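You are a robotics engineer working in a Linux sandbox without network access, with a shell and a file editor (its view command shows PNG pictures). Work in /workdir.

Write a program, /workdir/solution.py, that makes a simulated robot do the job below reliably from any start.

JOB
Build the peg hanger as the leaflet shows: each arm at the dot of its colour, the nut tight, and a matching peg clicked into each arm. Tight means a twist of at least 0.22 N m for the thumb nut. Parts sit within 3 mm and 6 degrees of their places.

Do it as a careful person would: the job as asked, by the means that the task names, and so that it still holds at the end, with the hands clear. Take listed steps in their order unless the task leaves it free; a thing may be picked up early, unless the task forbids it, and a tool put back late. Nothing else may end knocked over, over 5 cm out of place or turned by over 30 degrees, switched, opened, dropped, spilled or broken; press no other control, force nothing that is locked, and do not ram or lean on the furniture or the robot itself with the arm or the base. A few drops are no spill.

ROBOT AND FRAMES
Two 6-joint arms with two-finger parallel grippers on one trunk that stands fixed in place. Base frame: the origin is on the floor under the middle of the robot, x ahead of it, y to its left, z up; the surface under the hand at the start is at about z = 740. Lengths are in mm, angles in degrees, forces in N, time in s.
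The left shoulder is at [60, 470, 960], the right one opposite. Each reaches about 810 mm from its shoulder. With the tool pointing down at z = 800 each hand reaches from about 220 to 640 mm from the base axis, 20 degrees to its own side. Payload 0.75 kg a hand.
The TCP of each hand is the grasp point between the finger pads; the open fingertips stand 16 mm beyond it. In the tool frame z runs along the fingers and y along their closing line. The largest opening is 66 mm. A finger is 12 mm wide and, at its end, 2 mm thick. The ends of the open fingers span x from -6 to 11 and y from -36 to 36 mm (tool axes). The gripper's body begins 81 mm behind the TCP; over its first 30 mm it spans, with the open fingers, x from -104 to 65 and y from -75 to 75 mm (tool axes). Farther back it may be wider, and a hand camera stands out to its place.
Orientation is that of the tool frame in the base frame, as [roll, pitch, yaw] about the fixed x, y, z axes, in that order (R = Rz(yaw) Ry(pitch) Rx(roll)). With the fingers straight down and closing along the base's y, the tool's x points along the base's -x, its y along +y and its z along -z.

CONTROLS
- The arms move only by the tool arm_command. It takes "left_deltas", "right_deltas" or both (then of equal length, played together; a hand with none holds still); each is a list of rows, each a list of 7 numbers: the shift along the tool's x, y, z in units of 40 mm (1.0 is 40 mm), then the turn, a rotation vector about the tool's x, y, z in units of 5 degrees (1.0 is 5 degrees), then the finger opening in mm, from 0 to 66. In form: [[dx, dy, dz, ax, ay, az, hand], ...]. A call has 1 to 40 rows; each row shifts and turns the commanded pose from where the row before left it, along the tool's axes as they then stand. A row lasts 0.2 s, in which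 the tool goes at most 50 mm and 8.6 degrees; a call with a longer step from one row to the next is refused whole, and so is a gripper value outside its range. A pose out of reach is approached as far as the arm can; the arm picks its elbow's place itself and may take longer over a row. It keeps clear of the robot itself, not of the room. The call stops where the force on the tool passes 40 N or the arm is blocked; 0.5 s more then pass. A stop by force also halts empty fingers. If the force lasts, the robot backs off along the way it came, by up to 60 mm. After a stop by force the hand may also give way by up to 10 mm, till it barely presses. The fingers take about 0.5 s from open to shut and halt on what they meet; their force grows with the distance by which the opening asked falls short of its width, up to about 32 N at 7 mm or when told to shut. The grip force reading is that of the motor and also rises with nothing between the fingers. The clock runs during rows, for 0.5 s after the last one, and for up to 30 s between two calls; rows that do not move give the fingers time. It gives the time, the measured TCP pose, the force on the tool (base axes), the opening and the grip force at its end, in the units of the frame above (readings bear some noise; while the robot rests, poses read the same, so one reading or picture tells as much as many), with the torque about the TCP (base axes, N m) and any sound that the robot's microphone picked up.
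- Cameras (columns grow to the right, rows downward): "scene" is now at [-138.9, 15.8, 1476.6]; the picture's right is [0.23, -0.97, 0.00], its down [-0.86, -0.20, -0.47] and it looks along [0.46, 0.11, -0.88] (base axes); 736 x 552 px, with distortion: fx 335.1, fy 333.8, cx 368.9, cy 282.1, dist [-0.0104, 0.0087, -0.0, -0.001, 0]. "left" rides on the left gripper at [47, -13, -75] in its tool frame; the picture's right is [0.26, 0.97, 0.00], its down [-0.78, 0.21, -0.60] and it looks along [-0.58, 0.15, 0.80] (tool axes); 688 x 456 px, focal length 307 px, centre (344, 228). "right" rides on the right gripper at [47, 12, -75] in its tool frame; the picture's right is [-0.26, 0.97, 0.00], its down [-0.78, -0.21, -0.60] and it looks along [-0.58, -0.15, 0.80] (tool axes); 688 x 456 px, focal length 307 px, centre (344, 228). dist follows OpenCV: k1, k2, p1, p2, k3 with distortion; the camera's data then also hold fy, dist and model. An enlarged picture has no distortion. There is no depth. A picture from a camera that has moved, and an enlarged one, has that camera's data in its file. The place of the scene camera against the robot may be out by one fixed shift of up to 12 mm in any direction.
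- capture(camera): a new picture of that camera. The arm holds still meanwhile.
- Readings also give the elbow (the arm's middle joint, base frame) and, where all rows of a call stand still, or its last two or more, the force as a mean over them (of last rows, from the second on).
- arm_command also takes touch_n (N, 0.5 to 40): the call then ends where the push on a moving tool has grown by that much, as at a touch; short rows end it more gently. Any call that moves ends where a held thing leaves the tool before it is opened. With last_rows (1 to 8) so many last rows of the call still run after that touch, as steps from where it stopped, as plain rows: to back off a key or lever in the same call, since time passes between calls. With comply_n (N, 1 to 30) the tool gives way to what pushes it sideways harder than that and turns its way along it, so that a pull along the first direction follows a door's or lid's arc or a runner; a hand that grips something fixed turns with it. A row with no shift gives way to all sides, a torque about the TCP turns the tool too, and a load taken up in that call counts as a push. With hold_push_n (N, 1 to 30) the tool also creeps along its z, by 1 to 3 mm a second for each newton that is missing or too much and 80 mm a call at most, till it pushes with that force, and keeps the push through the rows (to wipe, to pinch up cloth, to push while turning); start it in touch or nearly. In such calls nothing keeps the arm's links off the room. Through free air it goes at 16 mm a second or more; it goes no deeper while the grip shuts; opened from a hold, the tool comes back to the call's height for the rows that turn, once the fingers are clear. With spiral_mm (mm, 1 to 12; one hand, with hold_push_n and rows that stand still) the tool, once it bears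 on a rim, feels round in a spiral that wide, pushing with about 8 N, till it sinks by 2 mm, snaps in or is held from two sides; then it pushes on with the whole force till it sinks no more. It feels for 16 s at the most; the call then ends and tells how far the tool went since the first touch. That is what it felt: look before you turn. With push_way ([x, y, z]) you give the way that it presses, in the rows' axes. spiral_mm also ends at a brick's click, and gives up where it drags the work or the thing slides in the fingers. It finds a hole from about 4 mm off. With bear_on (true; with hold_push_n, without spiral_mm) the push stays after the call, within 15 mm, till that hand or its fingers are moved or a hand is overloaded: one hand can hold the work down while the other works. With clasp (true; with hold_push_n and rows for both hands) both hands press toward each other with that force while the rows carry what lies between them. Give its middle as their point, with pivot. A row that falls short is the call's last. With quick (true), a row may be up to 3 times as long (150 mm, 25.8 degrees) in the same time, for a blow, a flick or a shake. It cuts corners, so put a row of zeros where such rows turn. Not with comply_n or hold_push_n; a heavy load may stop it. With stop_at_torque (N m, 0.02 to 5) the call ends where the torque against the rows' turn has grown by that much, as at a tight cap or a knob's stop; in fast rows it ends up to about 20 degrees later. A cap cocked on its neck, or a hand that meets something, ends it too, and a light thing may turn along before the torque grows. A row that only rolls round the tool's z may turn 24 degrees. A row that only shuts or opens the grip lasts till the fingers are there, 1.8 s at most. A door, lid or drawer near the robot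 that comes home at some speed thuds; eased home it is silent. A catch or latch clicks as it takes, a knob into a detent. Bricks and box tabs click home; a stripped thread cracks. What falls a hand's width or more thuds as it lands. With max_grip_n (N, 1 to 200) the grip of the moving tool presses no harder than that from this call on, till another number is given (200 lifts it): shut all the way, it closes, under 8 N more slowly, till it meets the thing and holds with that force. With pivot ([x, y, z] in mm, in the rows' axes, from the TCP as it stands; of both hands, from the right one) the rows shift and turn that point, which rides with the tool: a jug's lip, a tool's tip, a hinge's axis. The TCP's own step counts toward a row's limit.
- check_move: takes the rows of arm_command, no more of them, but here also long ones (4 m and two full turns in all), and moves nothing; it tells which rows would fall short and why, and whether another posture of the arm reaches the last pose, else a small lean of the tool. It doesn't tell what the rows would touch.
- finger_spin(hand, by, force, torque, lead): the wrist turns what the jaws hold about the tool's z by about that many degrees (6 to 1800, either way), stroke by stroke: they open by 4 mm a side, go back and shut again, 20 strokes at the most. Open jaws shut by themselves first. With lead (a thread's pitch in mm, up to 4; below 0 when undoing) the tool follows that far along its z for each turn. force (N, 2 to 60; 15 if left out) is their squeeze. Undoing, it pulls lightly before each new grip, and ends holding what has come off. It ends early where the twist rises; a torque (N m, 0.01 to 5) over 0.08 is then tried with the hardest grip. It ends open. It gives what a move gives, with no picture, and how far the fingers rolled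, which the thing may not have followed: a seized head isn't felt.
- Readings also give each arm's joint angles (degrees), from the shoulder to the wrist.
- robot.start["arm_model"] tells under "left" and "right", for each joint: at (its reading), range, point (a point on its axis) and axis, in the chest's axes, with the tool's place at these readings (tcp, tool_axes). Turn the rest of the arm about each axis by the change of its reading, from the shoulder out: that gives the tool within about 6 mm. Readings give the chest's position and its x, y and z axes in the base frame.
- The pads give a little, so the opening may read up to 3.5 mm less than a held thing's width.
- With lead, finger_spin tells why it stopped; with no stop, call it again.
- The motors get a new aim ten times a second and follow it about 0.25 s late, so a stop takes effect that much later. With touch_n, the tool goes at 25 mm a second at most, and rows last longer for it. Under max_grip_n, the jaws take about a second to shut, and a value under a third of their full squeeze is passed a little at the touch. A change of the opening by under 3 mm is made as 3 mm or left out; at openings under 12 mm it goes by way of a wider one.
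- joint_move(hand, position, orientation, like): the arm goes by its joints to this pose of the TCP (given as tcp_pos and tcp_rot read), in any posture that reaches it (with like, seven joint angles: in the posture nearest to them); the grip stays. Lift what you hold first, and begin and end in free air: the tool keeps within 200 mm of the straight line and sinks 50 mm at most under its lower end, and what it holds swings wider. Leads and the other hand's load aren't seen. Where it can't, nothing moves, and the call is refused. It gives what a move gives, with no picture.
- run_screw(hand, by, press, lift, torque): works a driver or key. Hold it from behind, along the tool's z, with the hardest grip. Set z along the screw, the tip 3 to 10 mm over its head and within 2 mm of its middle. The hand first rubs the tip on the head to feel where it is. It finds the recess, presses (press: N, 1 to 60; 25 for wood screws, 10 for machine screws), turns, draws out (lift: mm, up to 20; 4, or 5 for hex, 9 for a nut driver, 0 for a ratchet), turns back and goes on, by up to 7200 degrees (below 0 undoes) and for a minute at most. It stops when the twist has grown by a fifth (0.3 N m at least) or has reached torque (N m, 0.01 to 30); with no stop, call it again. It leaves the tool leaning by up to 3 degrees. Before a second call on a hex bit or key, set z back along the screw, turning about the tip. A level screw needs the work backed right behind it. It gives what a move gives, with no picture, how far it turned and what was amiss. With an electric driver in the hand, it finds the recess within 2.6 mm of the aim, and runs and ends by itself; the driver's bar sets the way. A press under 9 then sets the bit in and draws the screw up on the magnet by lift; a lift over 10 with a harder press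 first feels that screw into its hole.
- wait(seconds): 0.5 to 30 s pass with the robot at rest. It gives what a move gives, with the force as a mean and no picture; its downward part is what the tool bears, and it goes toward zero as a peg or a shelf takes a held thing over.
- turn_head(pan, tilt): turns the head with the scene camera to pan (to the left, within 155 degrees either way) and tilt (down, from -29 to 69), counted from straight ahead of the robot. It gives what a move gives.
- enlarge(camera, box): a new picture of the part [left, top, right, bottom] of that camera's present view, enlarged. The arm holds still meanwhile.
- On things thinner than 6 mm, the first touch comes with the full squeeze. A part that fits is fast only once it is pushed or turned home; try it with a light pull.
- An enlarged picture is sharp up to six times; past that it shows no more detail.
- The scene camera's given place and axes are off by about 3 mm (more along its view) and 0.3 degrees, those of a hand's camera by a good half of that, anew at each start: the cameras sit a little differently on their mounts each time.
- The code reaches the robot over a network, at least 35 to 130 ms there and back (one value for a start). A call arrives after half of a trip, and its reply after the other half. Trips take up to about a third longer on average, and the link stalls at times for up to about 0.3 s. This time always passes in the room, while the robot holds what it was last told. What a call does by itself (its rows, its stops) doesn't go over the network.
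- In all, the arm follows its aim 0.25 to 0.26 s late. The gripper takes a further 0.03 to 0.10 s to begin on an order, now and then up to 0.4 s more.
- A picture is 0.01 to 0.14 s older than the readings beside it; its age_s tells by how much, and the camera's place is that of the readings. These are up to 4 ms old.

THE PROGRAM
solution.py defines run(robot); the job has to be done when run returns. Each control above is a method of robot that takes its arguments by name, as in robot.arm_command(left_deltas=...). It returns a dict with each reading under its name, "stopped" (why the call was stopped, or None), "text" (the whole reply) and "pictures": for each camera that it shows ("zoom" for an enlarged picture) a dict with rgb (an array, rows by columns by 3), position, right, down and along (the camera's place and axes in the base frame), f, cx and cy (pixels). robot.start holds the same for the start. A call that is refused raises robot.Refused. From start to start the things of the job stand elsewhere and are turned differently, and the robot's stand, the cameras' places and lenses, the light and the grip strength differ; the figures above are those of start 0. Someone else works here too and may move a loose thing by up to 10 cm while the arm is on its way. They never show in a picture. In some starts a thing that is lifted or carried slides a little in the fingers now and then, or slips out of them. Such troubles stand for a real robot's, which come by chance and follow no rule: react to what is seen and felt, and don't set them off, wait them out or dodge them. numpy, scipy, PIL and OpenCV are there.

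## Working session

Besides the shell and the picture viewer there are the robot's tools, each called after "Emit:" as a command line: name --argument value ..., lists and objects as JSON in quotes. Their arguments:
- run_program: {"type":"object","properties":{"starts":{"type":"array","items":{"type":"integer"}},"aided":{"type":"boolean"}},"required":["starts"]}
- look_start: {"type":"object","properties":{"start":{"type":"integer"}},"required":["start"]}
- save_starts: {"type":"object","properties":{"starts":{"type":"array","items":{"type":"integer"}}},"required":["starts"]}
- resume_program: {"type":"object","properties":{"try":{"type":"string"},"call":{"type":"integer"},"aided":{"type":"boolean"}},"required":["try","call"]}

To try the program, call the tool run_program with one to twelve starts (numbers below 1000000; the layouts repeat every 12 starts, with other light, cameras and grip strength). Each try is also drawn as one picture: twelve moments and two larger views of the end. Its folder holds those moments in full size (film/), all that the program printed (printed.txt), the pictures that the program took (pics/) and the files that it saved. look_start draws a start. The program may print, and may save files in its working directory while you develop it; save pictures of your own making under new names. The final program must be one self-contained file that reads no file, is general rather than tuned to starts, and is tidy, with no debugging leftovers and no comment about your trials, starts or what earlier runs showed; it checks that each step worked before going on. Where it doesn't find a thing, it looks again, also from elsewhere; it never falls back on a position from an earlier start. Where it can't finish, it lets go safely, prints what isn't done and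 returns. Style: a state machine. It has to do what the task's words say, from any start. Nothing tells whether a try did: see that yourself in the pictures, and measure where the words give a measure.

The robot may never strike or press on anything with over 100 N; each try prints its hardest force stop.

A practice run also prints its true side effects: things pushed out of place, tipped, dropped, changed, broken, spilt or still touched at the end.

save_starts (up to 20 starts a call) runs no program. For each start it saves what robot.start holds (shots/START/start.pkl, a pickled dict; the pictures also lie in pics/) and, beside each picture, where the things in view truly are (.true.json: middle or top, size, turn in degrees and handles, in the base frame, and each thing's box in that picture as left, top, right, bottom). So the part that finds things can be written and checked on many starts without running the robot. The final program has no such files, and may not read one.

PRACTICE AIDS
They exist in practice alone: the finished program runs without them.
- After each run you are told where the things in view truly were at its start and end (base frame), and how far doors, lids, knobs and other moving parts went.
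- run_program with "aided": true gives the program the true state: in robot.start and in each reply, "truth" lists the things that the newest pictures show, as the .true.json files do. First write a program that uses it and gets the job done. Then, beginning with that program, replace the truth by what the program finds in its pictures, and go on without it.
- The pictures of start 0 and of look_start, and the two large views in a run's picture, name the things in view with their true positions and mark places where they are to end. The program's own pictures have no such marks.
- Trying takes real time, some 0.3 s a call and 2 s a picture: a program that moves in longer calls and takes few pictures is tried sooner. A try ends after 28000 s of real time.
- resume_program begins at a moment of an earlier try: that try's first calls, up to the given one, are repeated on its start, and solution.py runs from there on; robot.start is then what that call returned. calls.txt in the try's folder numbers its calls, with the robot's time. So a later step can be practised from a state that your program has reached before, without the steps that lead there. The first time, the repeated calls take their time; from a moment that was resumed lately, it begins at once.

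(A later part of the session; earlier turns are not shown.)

```bash
cd /workdir && cat src/70_job.py
```

```text
# ---------------------------------------------------------------- the state machine

class Job:
    """Each state is a method that does one step, checks it and returns the next state.

    Start:      find_fixtures -> calibrate -> survey -> choose (-> search -> survey -> choose)
    Each part:  choose -> take (-> set_down -> take | -> hand_over) -> insert -> lower -> let_go -> check -> choose
    The disc:   ... insert -> let_go -> check -> choose
    A peg:      ... insert -> click -> straighten -> let_go -> check -> choose
    The nut:    choose -> screw -> tighten -> choose
    The end:    choose -> review (-> take -> straighten -> let_go -> check -> choose -> review) -> finish
    A setback:  recover (-> reseat -> recover) -> survey -> choose
    """

    PATIENCE = 8
    TWIST = 0.55

    def __init__(self, robot):
        self.robot, self.troubles = robot, (Setback, robot.Refused, ValueError, cv2.error)
        self.hands = {side: Hand(robot, side) for side in ("left", "right")}
        self.eyes = Eyes(robot, self.hands)
        self.world = self.seat = self.part = self.attitude = self.rest = self.turner = None
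        self.holds, self.leave, self.failed, self.reviewed = [], [], [], []
        self.setbacks, self.searched, self.tight = 0, False, False

    def run(self, state):
        while state:
            try:
                state = state()
            except self.troubles as setback:
                print("Setback:", setback)
                self.setbacks += 1
                self.failed += [hold.key for hold in self.holds[:2]]
                state = self.recover if self.setbacks < self.PATIENCE and self.world else self.finish

    # ------------------------------------------------------------ looking round

    def find_fixtures(self):
        for hand in self.hands.values():
            hand.anchor(hand.parking)
        for pan, tilt in ((0, 48), (0, 44), (6, 52), (-6, 52)):
            self.robot.turn_head(pan=pan, tilt=tilt)
            whole = self.eyes.capture("scene")
            view = self.eyes.zoom("scene", find_stand(whole)[None], 50)
            found = find_hub(view)
            if found:
                hub, colours = found
                fit = fit_shape([(view, [])], hub_shape(colours), hub, (15, 15, 15, 3, 3, 5))
                hub = self.eyes.calibrate(view, fit, fit.frame)
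                leaflet = find_leaflet(whole, hub, [(stand_shape(), hub)])
                self.world = World(self.eyes, self.hands, hub, colours, leaflet)
                return self.calibrate
        return self.finish

    def calibrate(self):
        """Look at the hub with each hand's camera from several postures, to learn where the hands truly are."""
        hub, room = self.world.hub, self.world.room()
        for hand in self.hands.values():
            for index, angles in enumerate([*self.viewpoints(hand), hand.parking]):
                hand.travel(room, angles, rest=2)
                view = self.eyes.zoom(hand.side, hub.frame[None, :3, 3], 72 if index == 0 else 43)
                start = slide_search(view, hub.shape, hub.frame, 50 if index == 0 else 22)[0]
                fit = fit_shape([(view, [])], hub.shape, start, (15, 15, 15, 4, 4, 4))
                if fit.good(0.75):
                    hub.frame = self.world.stand.frame = self.eyes.calibrate(view, fit, hub.frame)
        return self.survey

    def viewpoints(self, hand):
        """Postures from which a hand's camera sees the hub, with the wrist turned in different ways."""
        middle = self.world.hub.frame[:3, 3]
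        sight = self.eyes.seat(hand.side)[:3, 3], unit([-0.33, -0.08 * hand.links.sign, 0.94])
        for swing, least_tilt, spin, distance in ((0, 28, 0, 300), (28, 42, 0, 180), (15, 40, 60, 190),
                                                  (-15, 40, -60, 190), (-28, 42, 0, 170)):
            for tilt in range(least_tilt, least_tilt + 25, 3):
                axes = tool_axes(bearing(middle - hand.links.shoulder) + swing, tilt) @ rot_z(spin)
                place = middle - axes @ (sight[0] + distance * sight[1])
                angles = hand.links.solve(pose(axes, np.maximum(place, (0, -1000, HUB_TOP + 65))))
                if hand.links.room(angles) > 2:
                    yield angles
                    break

    def survey(self):
        self.world.survey(1)
        self.world.survey(-1)
        return self.choose

    def search(self):
        """Look over the table again, from elsewhere, with the hands' cameras."""
        self.searched = True
        for hand in self.hands.values():
            for swing, reach in ((-10, 300), (22, 520), (42, 520), (55, 260)):
                azimuth = swing * hand.links.sign
                place = hand.links.shoulder + rot_z(azimuth) @ (reach, 0, 45)
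                hand.travel(self.world.room(), hand.solve(pose(tool_axes(azimuth, 10), place)), rest=2)
                self.world.discover(self.eyes.capture(hand.side))
            hand.travel(self.world.room(), hand.parking)
        return self.survey

    def choose(self):
        """Pick a seat of the leaflet's present step, a part for it and the way to bring it there."""
        world = self.world
        empty = [seat for seat in world.seats if not seat.done]
        if world.nut.done and not self.tight:
            return self.screw
        if not empty:
            return self.review
        for self.seat in [seat for seat in empty if seat.step == empty[0].step]:
            parts = [self.seat.part] if self.seat.part else filter(self.seat.takes, world.loose)
            plans = [(*Planner(self.hands, world.room(part), part, self.failed).plan(*self.seat.goals()), part)
                     for part in parts]
            _, holds, self.part = min(plans, key=lambda plan: plan[0] - world.urgency(plan[2]), default=(0, None, None))
            if holds:
                self.holds = holds
                return self.take
        print(f"No {self.seat.name} is in sight and within reach.")
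        return self.finish if self.searched else self.search

    def review(self):
        """Pick the arm that has swung aside most since its peg went in, to bring it back by that peg."""
        pegs = [seat for seat in self.world.seats if seat.kind is Peg]
        for self.seat in sorted(pegs, key=lambda seat: -norm(seat.sway)):
            if norm(self.seat.sway) > 3.2 and self.reviewed.count(self.seat) < 2:
                self.reviewed.append(self.seat)
                self.part = self.seat.part
                takes = Planner(self.hands, self.world.room(self.part), self.part).takes(Planner.SKEWS[:1])
                self.holds = sorted(takes.values(), key=lambda hold: hold.cost + hold.grip.cost)[:1]
                if self.holds:
                    return self.take
        return self.finish

    # ------------------------------------------------------------ taking and regripping

    def standoff(self, hold):
        """A pose near a hold from which the hand's camera sees the part."""
        room, hand = self.world.room(), hold.hand
        for back, up in ((28, 22), (14, 32), (0, 45), (24, 45), (10, 60), (0, 80)):
            tool = backed(hold.tool, back, up)
            clearance = room.clearance(apply(tool, hand.gripper.cloud(hand.opening)), 2)
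            if clearance > -3 and hand.links.room(hand.links.solve(tool)) > -2:
                break
        return tool

    def reach(self, hold, part):
        """Bring the open fingers round a part, by sight."""
        hand = hold.hand
        hand.opening = min(hold.opening + 8, WIDEST)
        standoff = self.standoff(hold)
        hand.travel(self.world.room(), hand.solve(raised(standoff, 15)), arrive=standoff)
        self.world.look_closely(hand, part)
        tool = hold.tool_at(part.frame)
        above = raised(tool, max(24, part.corners[:, 2].max() - tool[2, 3] + 20))
        hand.opening = hold.opening
        hand.follow(hand.line(hand.frame, above) + hand.line(above, raised(tool, 10), 8))
        hand.nudge(raised(tool, 4), PINCH)
        hand.steer(tool, PINCH, 1.0, 0.8)

    def take(self):
        hold, seat, part = self.holds[0], self.seat, self.part
        self.reach(hold, part)
        self.grasp(hold.hand, hold.grip)
        clicked = seat.done
        if seat.part is part:
            seat.part, seat.done = None, False
            self.world.loose.append(part)
        if clicked or seat.plugged(part):
            self.holds = [hold, hold]
            self.attitude, self.rest = rot_z(heading(part.frame) - heading(seat.frame)), Nut.THREAD * (seat.kind is Nut)
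            return self.straighten if clicked else self.click if seat.kind is Peg else self.lower
        return self.onward(self.way_out(hold.hand))

    def grasp(self, hand, grip):
        """Shut the fingers on the part, which they centre and square between them."""
        part = self.part
        hand.set_fingers(0)
        if not -4.5 < hand.width - grip.width < 2:
            raise Setback(f"the {hand.side} hand missed the {part.name}")
        for other in self.hands.values():
            other.load = None
        hold = inverse(hand.frame) @ part.frame
        axes = turn_onto(hold[:3, :3] @ grip.frame[:3, 1], (0, 1, 0)) @ hold[:3, :3]
        hand.load, hand.sounds = part, ""
        hand.hold = pose(axes, apply(hold, grip.point) * (1, 0, 1) - axes @ grip.point)
        part.frame = hand.frame @ hand.hold

    def way_out(self, hand):
        """Tool poses that lift a load, drawing it out from under the stand's rim first if need be."""
        outward = (hand.load.corners - self.world.stand.frame[:3, 3]) * [1, 1, 0]
        nearest = outward[np.linalg.norm(outward, axis=1).argmin()]
        under = hand.load.middle[2] < TABLE + 25 and norm(nearest) < STAND_RADIUS + 16
        shift = unit(nearest) * (STAND_RADIUS + 18 - norm(nearest)) * under
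        steps = [(0, 5), (0, 12), (0, 26), (1, 26), (1, 45), (1, 80)][:6 if isinstance(hand.load, Peg) else 5]
        return hand.reachable([shifted(hand.frame, shift * share + height * UP) for share, height in steps])

    def onward(self, leave):
        """The state that brings the held part to the next hold, leaving by some tool poses."""
        self.leave = leave
        if self.holds[1].frame[2, 3] < HUB_TOP + STAND_FLOOR:
            return self.set_down
        return self.insert if len(self.holds) == 2 else self.hand_over

    def carry(self, hand, frame):
        """Bring the load to a pose, from above."""
        tool = frame @ inverse(hand.hold)
        hand.travel(self.world.room(), hand.solve(raised(tool, 20)), self.leave, tool)

    def release(self, hand, opening):
        hand.set_fingers(opening)
        hand.load = None

    def withdraw(self, hand):
        """Draw an empty hand clear and park it: back from a part in the air, else upward."""
        room = self.world.room()
        if hand.frame[2, 3] > HUB_TOP + 100:
            frames = [backed(hand.frame, back) for back in (8, 20, 50)]
        else:
            frames = [raised(hand.frame, height) for height in (6, 15, 45, 70)]
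            if room.clearance(apply(frames[2], hand.gripper.cloud(hand.opening)), 2) > 0:
                frames.pop()
        hand.travel(room, hand.parking, hand.reachable(frames), rest=0)
        hand.anchor(hand.parking)

    def lay(self, hold):
        hand, part = hold.hand, hold.hand.load
        tool = hold.frame @ inverse(hand.hold)
        if self.world.room().hand_clearance(hand.gripper, tool, hand.width)[0] < -6:
            raise Setback(f"the {hand.side} hand has no room to lay the {part.name} down")
        self.carry(hand, raised(hold.frame, 22))
        hand.follow(hand.line(hand.frame, raised(tool, 5), 8))
        hand.nudge(raised(tool, -2), PINCH, touching=True)
        self.release(hand, hold.grip.opening)
        part.frame = part.laid(hold.frame[:3, :3], 0, part.middle, TABLE)

    def set_down(self):
        """Lay the part on the table, to take it again with another grip."""
        hand = self.holds[1].hand
        self.lay(self.holds[1])
        self.holds = self.holds[2:]
        if self.holds and self.holds[0].hand is hand:
            hand.follow(hand.line(hand.frame, raised(hand.frame, 45)))
        else:
            self.withdraw(hand)
        return self.take if self.holds else self.survey

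    def hand_over(self):
        """Pass the part to the other hand in the air."""
        give, get = self.holds[1:3]
        giver, taker, part, room = give.hand, get.hand, self.part, self.world.room()
        giver.travel(room, giver.solve(give.frame @ inverse(giver.hold)), self.leave, rest=2)
        taker.opening = get.opening
        tool = get.tool_at(part.frame)
        taker.travel(room, taker.solve(backed(tool, 60)), arrive=backed(tool, 35))
        self.world.look_closely(taker, part)
        giver.hold, tool = inverse(giver.frame) @ part.frame, get.tool_at(part.frame)
        taker.follow(taker.line(taker.frame, backed(tool, 18)) + taker.line(backed(tool, 18), backed(tool, 3), 6))
        taker.steer(tool, PINCH, 0.8, 0.8)
        self.grasp(taker, get.grip)
        self.release(giver, give.opening)
        self.withdraw(giver)
        self.holds = self.holds[2:]
        return self.onward([])

    # ------------------------------------------------------------ putting parts in

    def at_height(self, height):
        """The tool pose that holds the part in line with its seat, this high above its place."""
        hold = self.holds[1]
        frame = self.seat.frame @ pose(self.attitude, height * UP)
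        return frame @ inverse(hold.hand.hold)

    def insert(self):
        """Line the part up over its seat by sight and start it in; where it lands on the rim, feel for the hole.

        The disc slides down the stud alone: held, it could bind and lever the hub.
        """
        hold, seat, part, room = self.holds[1], self.seat, self.part, self.world.room()
        hand, goal = hold.hand, inverse(seat.frame) @ hold.frame
        self.attitude, self.rest = goal[:3, :3], goal[2, 3]
        self.carry(hand, seat.frame @ pose(self.attitude, (seat.entry + 16) * UP))
        for _ in range(4):
            self.world.locate(hand, seat)
            if room.hand_clearance(hand.gripper, self.at_height(self.rest), hand.width)[0] < -6:
                raise Setback(f"the {part.name} sits too askew in the {hand.side} hand")
            hand.follow(hand.line(hand.frame, self.at_height(seat.entry + 8), 6))
            hand.nudge(self.at_height(seat.entry + 5), hand.tip)
            self.world.locate(hand, seat)
            hand.steer(self.at_height(seat.entry + 2), hand.tip, 0.6, 1.0, 3)
            for depth in (5, 7):
                if not seat.bites(part):
                    hand.nudge(self.at_height(seat.entry - depth), hand.tip, touching=True)
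            if seat.kind is Peg:
                hand.press(self.at_height(0), hand.tip, 3)
            if not seat.bites(part):
                hand.feel(2)
            surely_in = seat.plugged(part) and (seat.kind is Peg or seat.gap(part) < seat.entry - 7)
            if seat.bites(part) and not surely_in:
                self.world.locate(hand, seat)
            if seat.entered(part) or seat.plugged(part):
                return {Peg: self.click, Disc: self.let_go}.get(seat.kind, self.lower)
            hand.follow(hand.line(hand.frame, raised(hand.frame, seat.entry + 14 - seat.gap(part)), 6))
        raise Setback(f"the {part.name} does not go in")

    def lower(self):
        hand = self.holds[1].hand
        for _ in range(5):
            gap = self.seat.gap(self.part)
            if gap > self.rest + 1.5:
                hand.nudge(self.at_height(max(gap - 10, self.rest - 2)), hand.tip, touching=True)
        return self.let_go

    def plumb(self, hand):
        """The tool pose in which the held peg stands upright with its tip where it is."""
        frame, tip = self.part.frame, self.part.tip
        axes = turn_onto(frame[:3, 2], UP) @ frame[:3, :3]
        return pose(axes, apply(frame, tip) - axes @ tip) @ inverse(hand.hold)

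    def square(self, hand):
        """Look at a plugged peg and set it upright under a light push, until it is."""
        for _ in range(3):
            hand.press(self.plumb(hand), hand.tip, 5)
            self.world.locate(hand, self.seat)
            if lean_of(self.part.frame) < 2.5:
                break

    def click(self):
        """Push a peg straight down, harder and harder, until it clicks; it may swing in the fingers meanwhile."""
        hand, seat, part = self.holds[1].hand, self.seat, self.part
        if hand.adrift:
            hand.anchor(hand.angles)
        for _ in range(3):
            goal = self.plumb(hand)
            for force in (7, 11, 15, 19, 23, 26, 29):
                if "snap" not in hand.sounds and seat.gap(part) > -3.5 and norm(hand.miss(goal, hand.tip)[:2]) < 6:
                    hand.press(goal, hand.tip, force)
            self.square(hand)
            if "snap" in hand.sounds or seat.gap(part) < 0.6:
                break
        hand.press(hand.frame, hand.tip, 0)
        return self.straighten

    def straighten(self):
        """Swing an arm, by the peg in it, back to the middle of the play that it has in its slot."""
        hand, seat = self.holds[1].hand, self.seat
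        self.world.locate(hand, seat)
        if norm(seat.sway) > 1.8:
            hand.steer(shifted(hand.frame, seat.sway), hand.tip, 0.7, 1.2, 3)
        return self.let_go

    def let_go(self):
        hold = self.holds[1]
        self.release(hold.hand, hold.opening)
        self.world.loose.remove(self.part)
        self.seat.part = self.part
        self.withdraw(hold.hand)
        return self.check

    def check(self):
        if self.seat.kind is Peg:
            self.world.realign()
        if not self.verify(self.seat):
            raise Setback(f"the {self.seat.name} is not home")
        self.holds, self.failed, self.setbacks, self.searched = [], [], 0, False
        return self.choose

    def verify(self, seat):
        """Whether a seat's part is home. One that is not there at all is struck off."""
        there = self.world.inspect(seat)
        seat.done = there and seat.holds(seat.part)
        if not there and not self.world.dislodged():
            seat.part = None
        return seat.done

    # ------------------------------------------------------------ turning the nut

    def swing(self, hand, tilt, count):
        """The tool poses of a stroke that turns the nut clockwise by one lobe."""
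        seat = self.world.nut
        middle = seat.frame[:3, 3] + max(seat.gap(seat.part), 0) * UP
        azimuths = bearing(middle - hand.links.shoulder) + np.linspace(22.5, -22.5, count)
        grip = Grip((1, 0, 10), tool_axes(0, tilt), 0, 0)
        return np.array([upright(azimuth, middle) @ grip.frame for azimuth in azimuths])

    def screw(self):
        """Run the nut down with a grip so light that it slips before the thread can suffer."""
        seat = self.world.nut

        def effort(way):
            return strain(way[0].links, way[0].links.solve(self.swing(*way, 5))).max() + abs(way[1] - 38) / 30

        hand, tilt = self.turner = min(itertools.product(self.hands.values(), range(26, 55, 4)), key=effort)
        hand.opening, tool = 54, self.swing(hand, tilt, 2)[-1]
        hand.travel(self.world.room(), hand.solve(raised(tool, 30)), arrive=tool)
        for stroke in range(int(8 * seat.gap(seat.part) / Nut.PITCH)):
            if stroke % 12 == 11:
                hand.set_fingers(54)
                hand.anchor(hand.angles)
            hand.stroke([hand.solve(tool) for tool in self.swing(hand, tilt, 4)], 54, 32.5)
            seat.part.frame = raised(seat.part.frame, -Nut.PITCH / 8)
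            if hand.moment[2] > 0.3:
                break
        return self.tighten

    def tighten(self):
        """Turn on with the full grip, in small steps, until the wrist feels twice the twist that is asked."""
        (hand, tilt), seat = self.turner, self.world.nut
        tools, twisted = self.swing(hand, tilt, 8), False
        for _ in range(12):
            hand.set_fingers(54)
            hand.follow([hand.solve(tool) for tool in tools[-2::-1]], 1)
            hand.nudge(tools[0], PINCH)
            hand.set_fingers(0)
            if hand.width < 30:
                raise Setback(f"the {hand.side} hand missed the nut")
            for aim in hand.aims_along([hand.solve(tool) for tool in tools[1:]]):
                if not twisted:
                    hand.move([aim])
                    twisted = hand.moment[2] > self.TWIST
            if twisted:
                break
        hand.set_fingers(54)
        self.withdraw(hand)
        self.world.realign()
        self.tight = self.verify(seat) and twisted and seat.gap(seat.part) < 2.5
        if not self.tight:
            raise Setback("the nut is not tight")
        return self.choose

    # ------------------------------------------------------------ getting out of trouble

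    def put_aside(self, hand):
        """Lay a load on a free part of the table or, with no way there, on whatever is under it."""
        room = self.world.room()
        try:
            self.leave = self.way_out(hand)
            self.lay(Planner(self.hands, room, hand.load).aside(hand))
        except Setback:
            height = room.clearance(apply(hand.frame, hand.cloud), 0)
            for frame in hand.reachable([raised(hand.frame, -height)] * bool(height > 3)):
                hand.send(hand.aims_along(hand.line(hand.frame, frame)))
            self.release(hand, min(hand.width + 12, WIDEST))

    def clear_hands(self):
        """Open the empty hands, put down what is still held, and park both."""
        for hand in sorted(self.hands.values(), key=lambda hand: hand.gripping):
            if hand.gripping and self.seat.plugged(hand.load):
                self.let_go()
            elif hand.gripping:
                self.put_aside(hand)
            elif hand.opening == 0:
                if hand.load in self.world.loose:
                    self.world.loose.remove(hand.load)
                self.release(hand, min(hand.width + 12, WIDEST))
            if np.abs(hand.angles - hand.parking).max() > 5:
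                self.withdraw(hand)

    def recover(self):
        self.clear_hands()
        self.holds, self.world.disturbed = [], True
        if self.world.dislodged():
            return self.reseat
        for seat in self.world.seats:
            if seat.part and not seat.done:
                self.verify(seat)
        return self.survey

    def reseat(self):
        """Turn the hanger back by the end of an arm, with the fingers loose round it, until it drops onto its pins."""
        world = self.world
        forks = [(hold, seat) for seat in world.arms
                 for hold in Planner(self.hands, world.room(seat.part), seat.part).takes(Planner.SKEWS[:1]).values()
                 if hold.grip.point[0] > 60 and abs(hold.grip.frame[1, 1]) > 0.99]
        if not forks:
            raise Setback("the hanger is off its pins and out of reach")
        hold, seat = min(forks, key=lambda fork: fork[0].cost)
        hand, across = hold.hand, seat.frame[:3, 1]
        self.reach(hold, seat.part)
        hand.set_fingers(hold.grip.width + 2)
        back = (hold.tool_at(seat.frame) - hand.frame)[:3, 3] @ across
        for tool in [shifted(hand.frame, (back + beyond * np.sign(back)) * across) for beyond in (0, 3, 6, -1)]:
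            hand.steer(tool, PINCH, 1.0, 1.5, 2)
        hand.set_fingers(hold.opening)
        self.withdraw(hand)
        for seat in world.arms:
            seat.part.frame = seat.frame
        if world.dislodged():
            raise Setback("the hanger is off its pins")
        world.realign()
        return self.recover

    def finish(self):
        if self.world is None:
            print("Not done: the hub was not found, so nothing was built.")
            return None
        try:
            self.clear_hands()
        except self.troubles as setback:
            print("Could not clear the hands:", setback)
        missing = [f"{seat.name} (step {seat.step})" for seat in self.world.seats if not seat.done]
        missing += ["tightening the nut (step 5)"] * (not self.tight)
        print("Not done: " + ", ".join(missing) if missing else "The peg hanger is built.")
        return None


def run(robot):
    job = Job(robot)
    job.run(job.find_fixtures)
```

```bash
cd /workdir && cat src/20_parts.py && cat src/40_hand.py
```

```text
# ---------------------------------------------------------------- the parts, each in its own frame

TABLE, RACK_TOP = 740.0, 760.0
COLOURS = ("green", "red", "blue", "yellow")

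# The hub's origin is the middle of its top face; slot k points 45 k degrees from its x.
HUB_TOP = 833.0
DOT_CIRCLE, DOT_RADIUS = 16.8, 4.65
STUD_TOP = 28.0
SLOT = np.array([24.45, 0.0, -14.0])
STAND_RADIUS, STAND_FLOOR, STAND_RIM, STAND_PINS = 127.0, -18.0, -14.0, 14.0


def hub_shape(colours):
    core = Solid(apply(upright(22.5, (0, 0, 0)), np.vstack([circle(25.9, z, count=8) for z in (SLOT[2], -0.3)])))
    stud = lathe([(5.0, 0), (5.0, STUD_TOP)], count=12)
    dots = [Mark(circle(DOT_RADIUS, 0, DOT_CIRCLE * np.array([cos(45 * k), sin(45 * k)]), 16), colour)
            for k, colour in enumerate(colours)]
    return Shape([core, stud], None, dots)


def stand_shape():
    """The stand with the hub's blocks, in the hub's frame."""
    half = np.array([(31.2, 5.55), (43.3, 5.55), (43.3, 17.9), (31.2, 12.9)])
    outline = np.vstack([half, (half * [1, -1]) @ rot_z(45)[:2, :2].T])
    block = np.vstack([np.column_stack([outline, np.full(len(outline), z)]) for z in (STAND_FLOOR, -0.5)])
    sector = np.array([(radius * cos(a), radius * sin(a), z) for radius in (103.5, STAND_RADIUS)
                       for a in (0, 7.5, 15, 22.5) for z in (-33, STAND_RIM)])
    return Shape([lathe([(STAND_RADIUS - 1, -33), (STAND_RADIUS - 1, STAND_FLOOR)], count=32)]
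                 + [Solid(block @ rot_z(45 * k).T, 99) for k in range(8)]
                 + [Solid(sector @ rot_z(22.5 * k).T, 99) for k in range(16)])


class Thing:
    """A shape at a pose."""

    def __init__(self, shape, frame):
        self.shape, self.frame = shape, frame

    @property
    def middle(self):
        return apply(self.frame, self.shape.middle)

    @property
    def corners(self):
        return apply(self.frame, self.shape.corners)

    @property
    def item(self):
        return self.shape, self.frame

    def loosely(self, frame, sigmas):
        """The covariance of a pose with these errors along and about the base axes, at the thing's middle."""
        return about(pose(frame[:3, :3].T, self.shape.middle), sigmas)


class Part(Thing):
    """A loose part. `rests` are the ways it can lie, the first being the right way up; `tip` goes in first.

    One that has toppled changes hands in one of the attitudes `airs`.
    """

    shapes = {}

    def __init__(self, colour, frame=None):
        key = (type(self), colour)
        if key not in self.shapes:
            self.shapes[key] = Shape(self.solids, colour)
        super().__init__(self.shapes[key], frame)
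        self.colour, self.name = colour, f"{colour} {type(self).__name__.lower()}"

    @property
    def toppled(self):
        return lean_of(self.frame) > 45

    def bottom(self, frame):
        return apply(frame, self.shape.corners)[:, 2].min()

    def settled(self, frame):
        """Whether it lies on the table or stands in the rack, so that its height and lean are known."""
        return self.bottom(frame) < RACK_TOP - 4

    def askew(self, grip, yaw, roll):
        """A grip turned about the vertical and the lying part's length, and raised to clear the ground."""
        skewed, point = copy.copy(grip), apply(self.frame, grip.point)
        skewed.opening = min(grip.opening + 0.5 * abs(yaw) + 0.1 * abs(roll), WIDEST)
        axes = rot_z(yaw) @ rot(roll * self.frame[:3, :3] @ self.lengthwise)
        lift = max(self.bottom(self.frame) + 6.3 + skewed.opening / 2 * sin(abs(roll)) - point[2], 0)
        skewed.frame = inverse(self.frame) @ pose(axes, point - axes @ point + lift * UP) @ self.frame @ grip.frame
        return skewed

    def credit(self, view, frame, blockers):
        """A factor for what a picture tells of a pose beyond the outline: 0 rules it out, over 1 bears it out."""
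        return 1.0

    def laid(self, rest, yaw, place, height):
        """The pose in which it lies on a level surface with its middle over a place."""
        axes = rot_z(yaw) @ rest
        middle = axes @ self.shape.middle
        return pose(axes, (place[0] - middle[0], place[1] - middle[1], height - (self.shape.corners @ axes[2]).min()))

    def rolled(self):
        """All poses in which it could lie along the same line as now."""
        yaw = bearing(self.frame[:3, :3] @ self.lengthwise)
        return [self.laid(rest, yaw + turn, self.middle, self.bottom(self.frame))
                for rest in self.rests if abs(rest[2] @ self.lengthwise) < 0.5 for turn in (0, 180)]


def uncrowded(solids, grips):
    """The grips, each made dearer where the fingers come close to a second body beside the one that they pinch."""
    gripper = Gripper("left")
    for grip in grips:
        fingers = apply(grip.frame, np.vstack([gripper.cloud(grip.width), gripper.cloud(grip.opening)]))
        grip.cost += 1.6 * max(2.5 - sorted(solid.distance(fingers).min() for solid in solids)[1], 0)
    return grips


class Arm(Part):
    """Origin: the bottom of the head's back; x runs to the socket."""

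    SOCKET, NECK = np.array([91.55, 0.0, 18.6]), np.array([12.8, 0.0, 0.0])
    HEIGHT = 14.0
    solids = [box((0, 6.3), (-8.5, 8.5), (0, HEIGHT), 0.9), box((1, 86), (-4.96, 4.96), (0, HEIGHT), 0.9),
              lathe([(8.75, 0), (9.45, 0.7), (9.45, 17.9), (8.75, 18.6)], SOCKET[:2])]
    rests = [np.eye(3), rot_x(90), rot_x(-90), rot_y(-2.9) @ rot_x(180)]
    airs = [rot_x(roll) for roll in (45, -45, 90, -90)]
    points = skin(solids, 5)
    tip, lengthwise = np.array([4.0, 0.0, 0.0]), np.array([1.0, 0.0, 0.0])
    grips = uncrowded(solids, [
        *(Grip((x, 0, 7.2), tool_axes(flip, tilt), 10.0, cost + 0.8 * (tilt < 0), swivel=52)
          for x, cost in ((53, 0), (38, 0.5), (66, 1.2), (22, 2)) for tilt in range(-30, 71, 10) for flip in (0, 180)),
        *(Grip((3.25, 0, 12.6), tool_axes(0, tilt), 17.0, 1.5, play=9, swivel=14)
          for tilt in (*range(24, 50, 4), *range(50, 68, 2))),
        *(Grip((91.55, 0, 11), tool_axes(azimuth, tilt), 18.9, 2.5, precise=False)
          for azimuth in range(0, 360, 15) for tilt in (15, 35, 48, 58) if abs(sin(azimuth)) < 0.8),
        *(Grip((x, 0, 7), rot_x(roll) @ tool_axes(flip, tilt), width, 1, precise=False, swivel=40)
          for roll, width in ((90, HEIGHT), (-90, HEIGHT), (180, 10.0))
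          for x in (28, 66) for flip in (0, 180) for tilt in range(-30, 61, 15))])

    def credit(self, view, frame, blockers):
        """The socket shows a dark hole from above and none from below."""
        for height, side in ((self.SOCKET[2], 1), (0, -1)):
            rings = apply(frame, [circle(radius, height, self.SOCKET[:2], 8) for radius in (0.8, 2.2, 7, 11)])
            facing = side * unit(view.eye - rings[0, 0]) @ frame[:3, 2] > 0.55
            if facing and view.inside(view.pixels(rings)).all() and not covered(view, np.vstack(rings), blockers).any():
                light = sample(view.rgb, view.pixels(rings)).sum(-1)
                hole = np.percentile(light[:2], 25) < 0.8 * np.median(light[2])
                return 1.3 * hole if side > 0 else 1.0 - hole
        return 1.0


class Peg(Part):
    """Origin: under the collar; x runs across the jaws."""

    PIN = 9.0
    solids = [Solid([(sx * (half - bx), sy * (6.05 - by), z - (bz if z == 60 else 0))
                     for half, z in ((7.62, 4), (7.07, 46.8), (3.12, 60)) for sx in (1, -1) for sy in (1, -1)
                     for bx, by, bz in ((0.4, 0, 0.4), (0, 0.4, 0.4), (0.4, 0.4, 0))]),
              lathe([(8, 0), (8, 3.2), (7.2, 4)], count=20),
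              lathe([(2.3, -PIN), (3.2, 1 - PIN), (3.2, 0.5)], count=12)]
    rests = [np.eye(3), rot_y(-2.5) @ rot_z(-90) @ rot_x(-90), rot_y(91.5)]
    airs = [np.eye(3)] + [rot_x(lean) @ rot_z(spin) for lean in (35, 70) for spin in range(0, 360, 90)]
    points = skin(solids, 5)
    tip, lengthwise = np.array([0.0, 0.0, -PIN]), UP
    grips = [Grip(rot_z(azimuth + flip) @ (0.8, 0, z), tool_axes(azimuth + flip, tilt), width, cost,
                  precise=tilt <= 90, swivel=40)
             for azimuth, z, width, cost in ((0, 50, 12.1, 0.6), (0, 32, 12.1, 0), (0, 20, 12.1, 0.2),
                                             (90, 41, 14.4, 0.2), (90, 20, 15.0, 0))
             for flip in (0, 180) for tilt in (10, 20, 30, 34, 38, 46, 54, 62, 69, 76, 83, 90, 102, 114, 126, 138)]


class Disc(Part):
    """Origin: the middle of its underside."""

    HEIGHT = 9.0
    solids = [lathe([(29.1, 0), (29.5, 0.4), (29.5, HEIGHT - 0.4), (29.1, HEIGHT)], count=48)]
    rests = [np.eye(3)]
    points = skin(solids, 6)
    tip = np.zeros(3)
    grips = [Grip((0, 0, 3.2 + 5 * sin(tilt)), tool_axes(azimuth, tilt), 59.0, tilt / 40)
             for azimuth in range(0, 360, 15) for tilt in range(0, 56, 8)]


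class Nut(Part):
    """Origin: the middle of its underside; a lobe lies on its x. It drops over the stud to `THREAD` above its place."""

    HEIGHT, THREAD, PITCH = 18.0, 9.4, 1.5
    solids = ([lathe([(12, 0), (12, 5)]), lathe([(16.15, 4.4), (16.15, 17.8)], count=16)]
              + [lathe([(5.7, 4.6), (5.7, 17.8)], (12.3 * cos(a), 12.3 * sin(a)), 16) for a in range(0, 360, 45)])
    rests = [np.eye(3)]
    points = skin(solids, 6)
    tip = np.zeros(3)
    grips = [Grip(rot_z(azimuth) @ (2, 0, 9), tool_axes(azimuth, tilt), 35.5, abs(tilt - 38) / 20)
             for azimuth in np.arange(22.5, 360, 45) for tilt in (15, 30, 38, 45, 52)]


# ---------------------------------------------------------------- driving one arm

class Setback(Exception):
    """A step did not work out; the state machine looks again and goes on from what it sees."""


def between(a, b, share):
    """The pose part of the way from a to b, along a straight line."""
    turn = rot(share * unrot(b[:3, :3] @ a[:3, :3].T))
    return pose(turn @ a[:3, :3], a[:3, 3] + share * (b[:3, 3] - a[:3, 3]))


def row_count(a, b, shift=47.0, turn=8.3):
    step = twist(inverse(a) @ b)
    return max(1, int(np.ceil(max(norm(step[:3]) / shift, norm(step[3:]) / turn))))


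def backed(tool, back, up=0.0):
    """A tool pose drawn back along the fingers and lifted."""
    return shifted(tool, up * UP - back * tool[:3, 2])


class Hand:
    """One arm. Poses and joint angles are true ones: the readings corrected by the calibration.

    The joints are soft and stick, so the motors' `aim` leads them by a modelled lag plus a learnt `bias`.
    A stop or a row that falls short moves the aim by an unknown amount; the hand is then `adrift`.
    A held part is the `load`; `hold` is its pose in the tool frame.
    """

    STIFFNESS = np.array([200.0, 250.0, 330.0, 65.0, 60.0, 10.0])
    REVERSAL_COST = np.array([0.2, 9.0, 4.0, 0.2, 0.3, 0.1])
    LIFTS = ((0, 0), (60, 0), (0, 60), (60, 60), (120, 120))
    ARCHES = ((0, 0), (4, 0), (9, 0.5), (15, 0.8), (22, 1), (32, 1))
    FOREARM = Shape([box((-32, 32), (-32, 32), (-20, Links.FOREARM + 20))])

    def __init__(self, robot, side):
        self.robot, self.side, self.gripper = robot, side, Gripper(side)
        self.model, self.links = Links(side), Links(side)
        self.offsets, self.bias, self.way = np.zeros((3, 6))
        self.opening, self.load, self.hold, self.sounds = WIDEST, None, None, ""
        self.read(robot.start)
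        self.aim, self.adrift = self.model.forward(self.reading), True
        self.parking = self.model.solve(pose(tool_axes(55 * self.links.sign, 54), (400, -400 * self.links.sign, 1020)))

    def read(self, reply):
        """Take the joint readings, refined by the finer reading of the tool's pose."""
        angles = np.delete(reply[self.side + "_joint angles"], 2)
        axes = Rotation.from_euler("xyz", reply[self.side + "_tcp_rot"], degrees=True).as_matrix()
        frame, slopes = self.model.forward(angles), self.model.jacobian(angles)
        miss = np.r_[reply[self.side + "_tcp_pos"] - frame[:3, 3], unrot(axes @ frame[:3, :3].T)]
        weighted = slopes.T / np.repeat([0.1, 0.06], 3) ** 2
        self.reading = angles + np.linalg.solve(weighted @ slopes + np.eye(6) / 0.05 ** 2, weighted @ miss)
        self.width = reply[self.side + "_grip_width"]
        self.force = np.array(reply[self.side + "_ft_force"])
        self.moment = np.array(reply[self.side + "_moment"])
        self.reply = reply
        self.sounds += str(reply.get("heard", ""))
        if self.load:
            self.load.frame = self.frame @ self.hold

    @property
    def angles(self):
        return self.reading + self.offsets

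    @property
    def frame(self):
        return self.links.forward(self.angles)

    @property
    def bodies(self):
        forearm = self.FOREARM, self.links.chain(self.angles)[1]
        return self.gripper.bodies(self.frame, self.width + 1) + [forearm]

    @property
    def cloud(self):
        """Points on the gripper and its load, in the tool frame."""
        cloud = self.gripper.cloud(max(self.opening, self.width))
        return np.vstack([cloud, apply(self.hold, self.load.points)]) if self.load else cloud

    @property
    def tip(self):
        """The leading point of the load, in the tool frame."""
        return apply(self.hold, self.load.tip)

    @property
    def gripping(self):
        return self.load is not None and self.opening == 0 and self.width > 4

    def correction(self, reading):
        """The motion that takes a pose as read to the true one."""
        return self.links.forward(reading + self.offsets) @ inverse(self.model.forward(reading))

    def solve(self, frame):
        angles = self.links.solve(frame)
        if self.links.room(angles) < -8:
            raise Setback(f"the {self.side} hand cannot reach that far")
        return angles

    def send(self, aims, openings=None, **options):
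        """Play motor aims, one row each or more where a step is too long. Returns why it stopped, or None."""
        rows = []
        for aim, opening in zip(aims, openings or [self.opening] * len(aims)):
            start, count = self.aim, 1 if options.get("quick") else row_count(self.aim, aim)
            for index in range(count):
                target = between(start, aim, (index + 1) / count)
                step = twist(inverse(self.aim) @ target).round(7)
                rows.append([*(step[:3] / 40).tolist(), *(step[3:] / 5).tolist(), float(opening)])
                self.aim, self.opening = target, opening
        stopped = None
        while rows and not stopped:
            self.read(self.robot.arm_command(**{self.side + "_deltas": rows[:40]}, **options))
            rows, stopped = rows[40:], self.reply["stopped"]
            self.adrift |= bool(stopped) or "out of reach" in self.reply["text"]
        if stopped:
            self.aim = self.model.forward(self.reading + 0.6 * self.links.lag(self.angles, 0))
        return stopped

    def move(self, aims, openings=None, **options):
        stopped = self.send(aims, openings, **options)
        if stopped:
            raise Setback(f"the {self.side} hand was {stopped}")

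    def aim_for(self, angles, way):
        """The motor aim that brings the joints, moving that way, to these angles."""
        lead = angles - self.offsets + self.links.lag(angles, way) + self.bias
        lead[2] = max(lead[2], Links.STRAIGHT + 8)
        return self.model.forward(lead)

    def learn(self, moved):
        """Update the bias from where the joints have come to rest in free air."""
        gap = self.model.solve(self.aim) - self.reading
        low, high = gap - self.links.lag(self.angles, 1), gap - self.links.lag(self.angles, -1)
        at_edge = (np.abs(self.way) == 1) & (moved * self.way > 0.03)
        self.bias = np.nan_to_num(np.where(at_edge, np.where(self.way > 0, low, high), np.clip(self.bias, low, high)))

    def aims_along(self, path):
        self.bias, aims = np.zeros(6), []
        for previous, angles in zip([self.angles] + path, path):
            self.way = np.clip((angles - previous) / 0.12, -1, 1)
            aims.append(self.aim_for(angles, self.way))
        return aims

    def follow(self, path, rest=0):
        """Move through free air along a path of joint angles."""
        aims = self.aims_along(path)
        self.move(aims + aims[-1:] * rest)
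        self.learn(self.way)
        if self.adrift or np.abs(self.bias).max() > 2.5:
            self.anchor(path[-1])

    def line(self, start, goal, step=20.0):
        """Joint angles along the straight line between two poses."""
        count = row_count(start, goal, step, step / 4)
        return [self.solve(between(start, goal, (index + 1) / count)) for index in range(count)]

    def spaced(self, path):
        """A dense path of joint angles, thinned out to one point a row."""
        frames = self.links.forward(path)
        shifts = np.linalg.norm(np.diff(frames[:, :3, 3], axis=0), axis=1)
        turned = np.degrees(np.linalg.norm(np.diff(frames[:, :3, :3], axis=0), axis=(1, 2)) / np.sqrt(2))
        rows = np.r_[0, np.cumsum(np.max([shifts / 44, turned / 7.8, np.abs(np.diff(path, axis=0)).max(1) / 12], 0))]
        marks = np.linspace(0, rows[-1], int(rows[-1]) + 2)[1:]
        return list(np.column_stack([np.interp(marks, rows, joint) for joint in path.T]))

    def ascent(self, angles, height):
        """Postures from this one straight up, as far as they are within reach."""
        frame = self.links.forward(angles)
        path = self.links.solve(np.array([raised(frame, lift) for lift in range(0, height + 1, 10)]))
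        return np.vstack([angles, path[1:][np.minimum.accumulate(self.links.room(path[1:])) > -2]])

    def route(self, room, start, goal):
        """A path between two postures that arches over the obstacles, with whatever the hand holds."""
        cloud, shares = self.cloud, np.linspace(0, 1, 49)[:, None]
        best, best_clearance = None, -np.inf
        for (rise, fall), (arch, delay) in itertools.product(self.LIFTS, self.ARCHES):
            up, down = self.ascent(start, rise), self.ascent(goal, fall)[::-1]
            path = up[-1] + (shares - delay * sin(360 * shares) / (2 * np.pi)) * (down[0] - up[-1])
            path[:, 1] -= arch * sin(180 * shares[:, 0])
            frames = self.links.forward(path)
            points, places = apply_all(frames, cloud), frames[:, :3, 3]
            close = np.linalg.norm(places[:, None] - places[[0, -1]], axis=2).min(1) < 25
            clearance = np.where(close, room.clearance(points, 0) + 1, room.clearance(points, 2))[1:-1].min()
            if clearance > best_clearance:
                best, best_clearance = np.vstack([up[:-1], path, down[1:]]), clearance
            if clearance > 0:
                break
        if best_clearance < -10:
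            raise Setback(f"the {self.side} hand has no clear way")
        return self.spaced(best)

    def travel(self, room, goal, leave=(), arrive=None, rest=1):
        """Go through the tool poses `leave`, over to the posture `goal`, and straight on to the pose `arrive`."""
        path = [self.angles]
        for frame in leave:
            path += self.line(self.links.forward(path[-1]), frame)
        if self.adrift and leave:
            self.follow(path[1:])
            path = [self.angles]
        path += self.route(room, path[-1], goal)
        if arrive is not None:
            path += self.line(self.links.forward(goal), arrive, 15)
        self.follow(path[1:], rest)

    def reachable(self, frames):
        return [frame for frame in frames if self.links.room(self.links.solve(frame)) > -6]

    def anchor(self, angles):
        """Go to joint angles in free air by an absolute move, which also tells where the motors' aim is."""
        self.bias, self.way = np.zeros((2, 6))
        aim = self.aim_for(angles, self.way)
        self.read(self.robot.joint_move(
            hand=self.side, position=aim[:3, 3].tolist(), like=np.insert(angles, 2, 0).tolist(),
            orientation=Rotation.from_matrix(aim[:3, :3]).as_euler("xyz", degrees=True).tolist()))
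        self.aim, self.adrift = aim, False

    def slopes_at(self, point):
        """The Jacobian of a point of the tool."""
        slopes = self.links.jacobian(self.angles)
        slopes[:3] += np.radians(np.cross(slopes[3:].T, self.frame[:3, :3] @ point).T)
        return slopes

    def miss(self, goal, point):
        return np.r_[apply(goal, point) - apply(self.frame, point), unrot(goal[:3, :3] @ self.frame[:3, :3].T)]

    def nudge(self, goal, point, touching=False):
        """One small step that brings a point of the tool to its place in a goal pose.

        The big joints stick most, so they turn back only where the others cannot make up for them.
        """
        slack = np.array([0.25, 0.25, 0.8, 0.7, 0.7, 0.7])
        slopes, miss = self.slopes_at(point) / slack[:, None], self.miss(goal, point) / slack
        options = []
        for frozen in ([], [1], [2], [1, 2]):
            free = slopes * ~np.isin(np.arange(6), frozen)
            step = np.linalg.solve(free.T @ free + 0.05 * np.eye(6), free.T @ miss)
            options.append((norm(slopes @ step - miss) ** 2 + self.REVERSAL_COST @ (step * self.way < -0.02), step))
        step = min(options, key=lambda option: option[0])[1]
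        self.way = np.where(np.abs(step) > 0.02, np.sign(step), self.way)
        before = self.angles
        self.move([self.aim_for(before + step, self.way)])
        if not touching:
            self.learn(self.angles - before)

    def steer(self, goal, point, level, height, tries=4):
        """Nudge until a point is within a level distance and a height of its place. Returns whether it is."""
        for remaining in range(tries, -1, -1):
            miss = self.miss(goal, point)
            if norm(miss[:2]) < level and abs(miss[2]) < height and norm(miss[3:]) < 2:
                return True
            if remaining:
                self.nudge(goal, point)
        return False

    def press(self, goal, point, force):
        """Push down with a point of the tool, keeping the tool straight over or under a goal pose."""
        def posture():
            return self.solve(raised(goal, -self.miss(goal, point)[2]))

        give = np.degrees(-force * np.degrees(0.001) * self.slopes_at(point)[2] / self.STIFFNESS)
        self.way = np.array([0, min(force, 1), 0, 0, 0, 0])
        aim = self.aim_for(posture() + give, self.way)
        self.move([between(self.aim, aim, 0.5), aim])
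        self.bias = np.clip(self.bias + 0.5 * (posture() - self.angles), -1.5, 1.5)

    def feel(self, force):
        """Press the load on a rim and feel round for the hole."""
        self.send([self.aim] * 2, hold_push_n=force, spiral_mm=4, push_way=(-UP @ self.aim[:3, :3]).tolist())
        self.adrift = True

    def stroke(self, path, wide, tight):
        """Swing back along a path with open fingers, then grip and swing forward again, all in one go."""
        aims = self.aims_along(path[-2::-1] + path[1:])
        back, forth = aims[:len(path) - 1], aims[len(path) - 1:]
        pause = [raised(self.aim, 0.1), self.aim], [back[-1], raised(back[-1], 0.1), back[-1]]
        self.move(pause[0] + back + pause[1] + forth, [wide] * (len(back) + 3) + [tight] * (len(forth) + 2), quick=True)

    def set_fingers(self, opening, **options):
        self.move([self.aim], [opening], **options)
```

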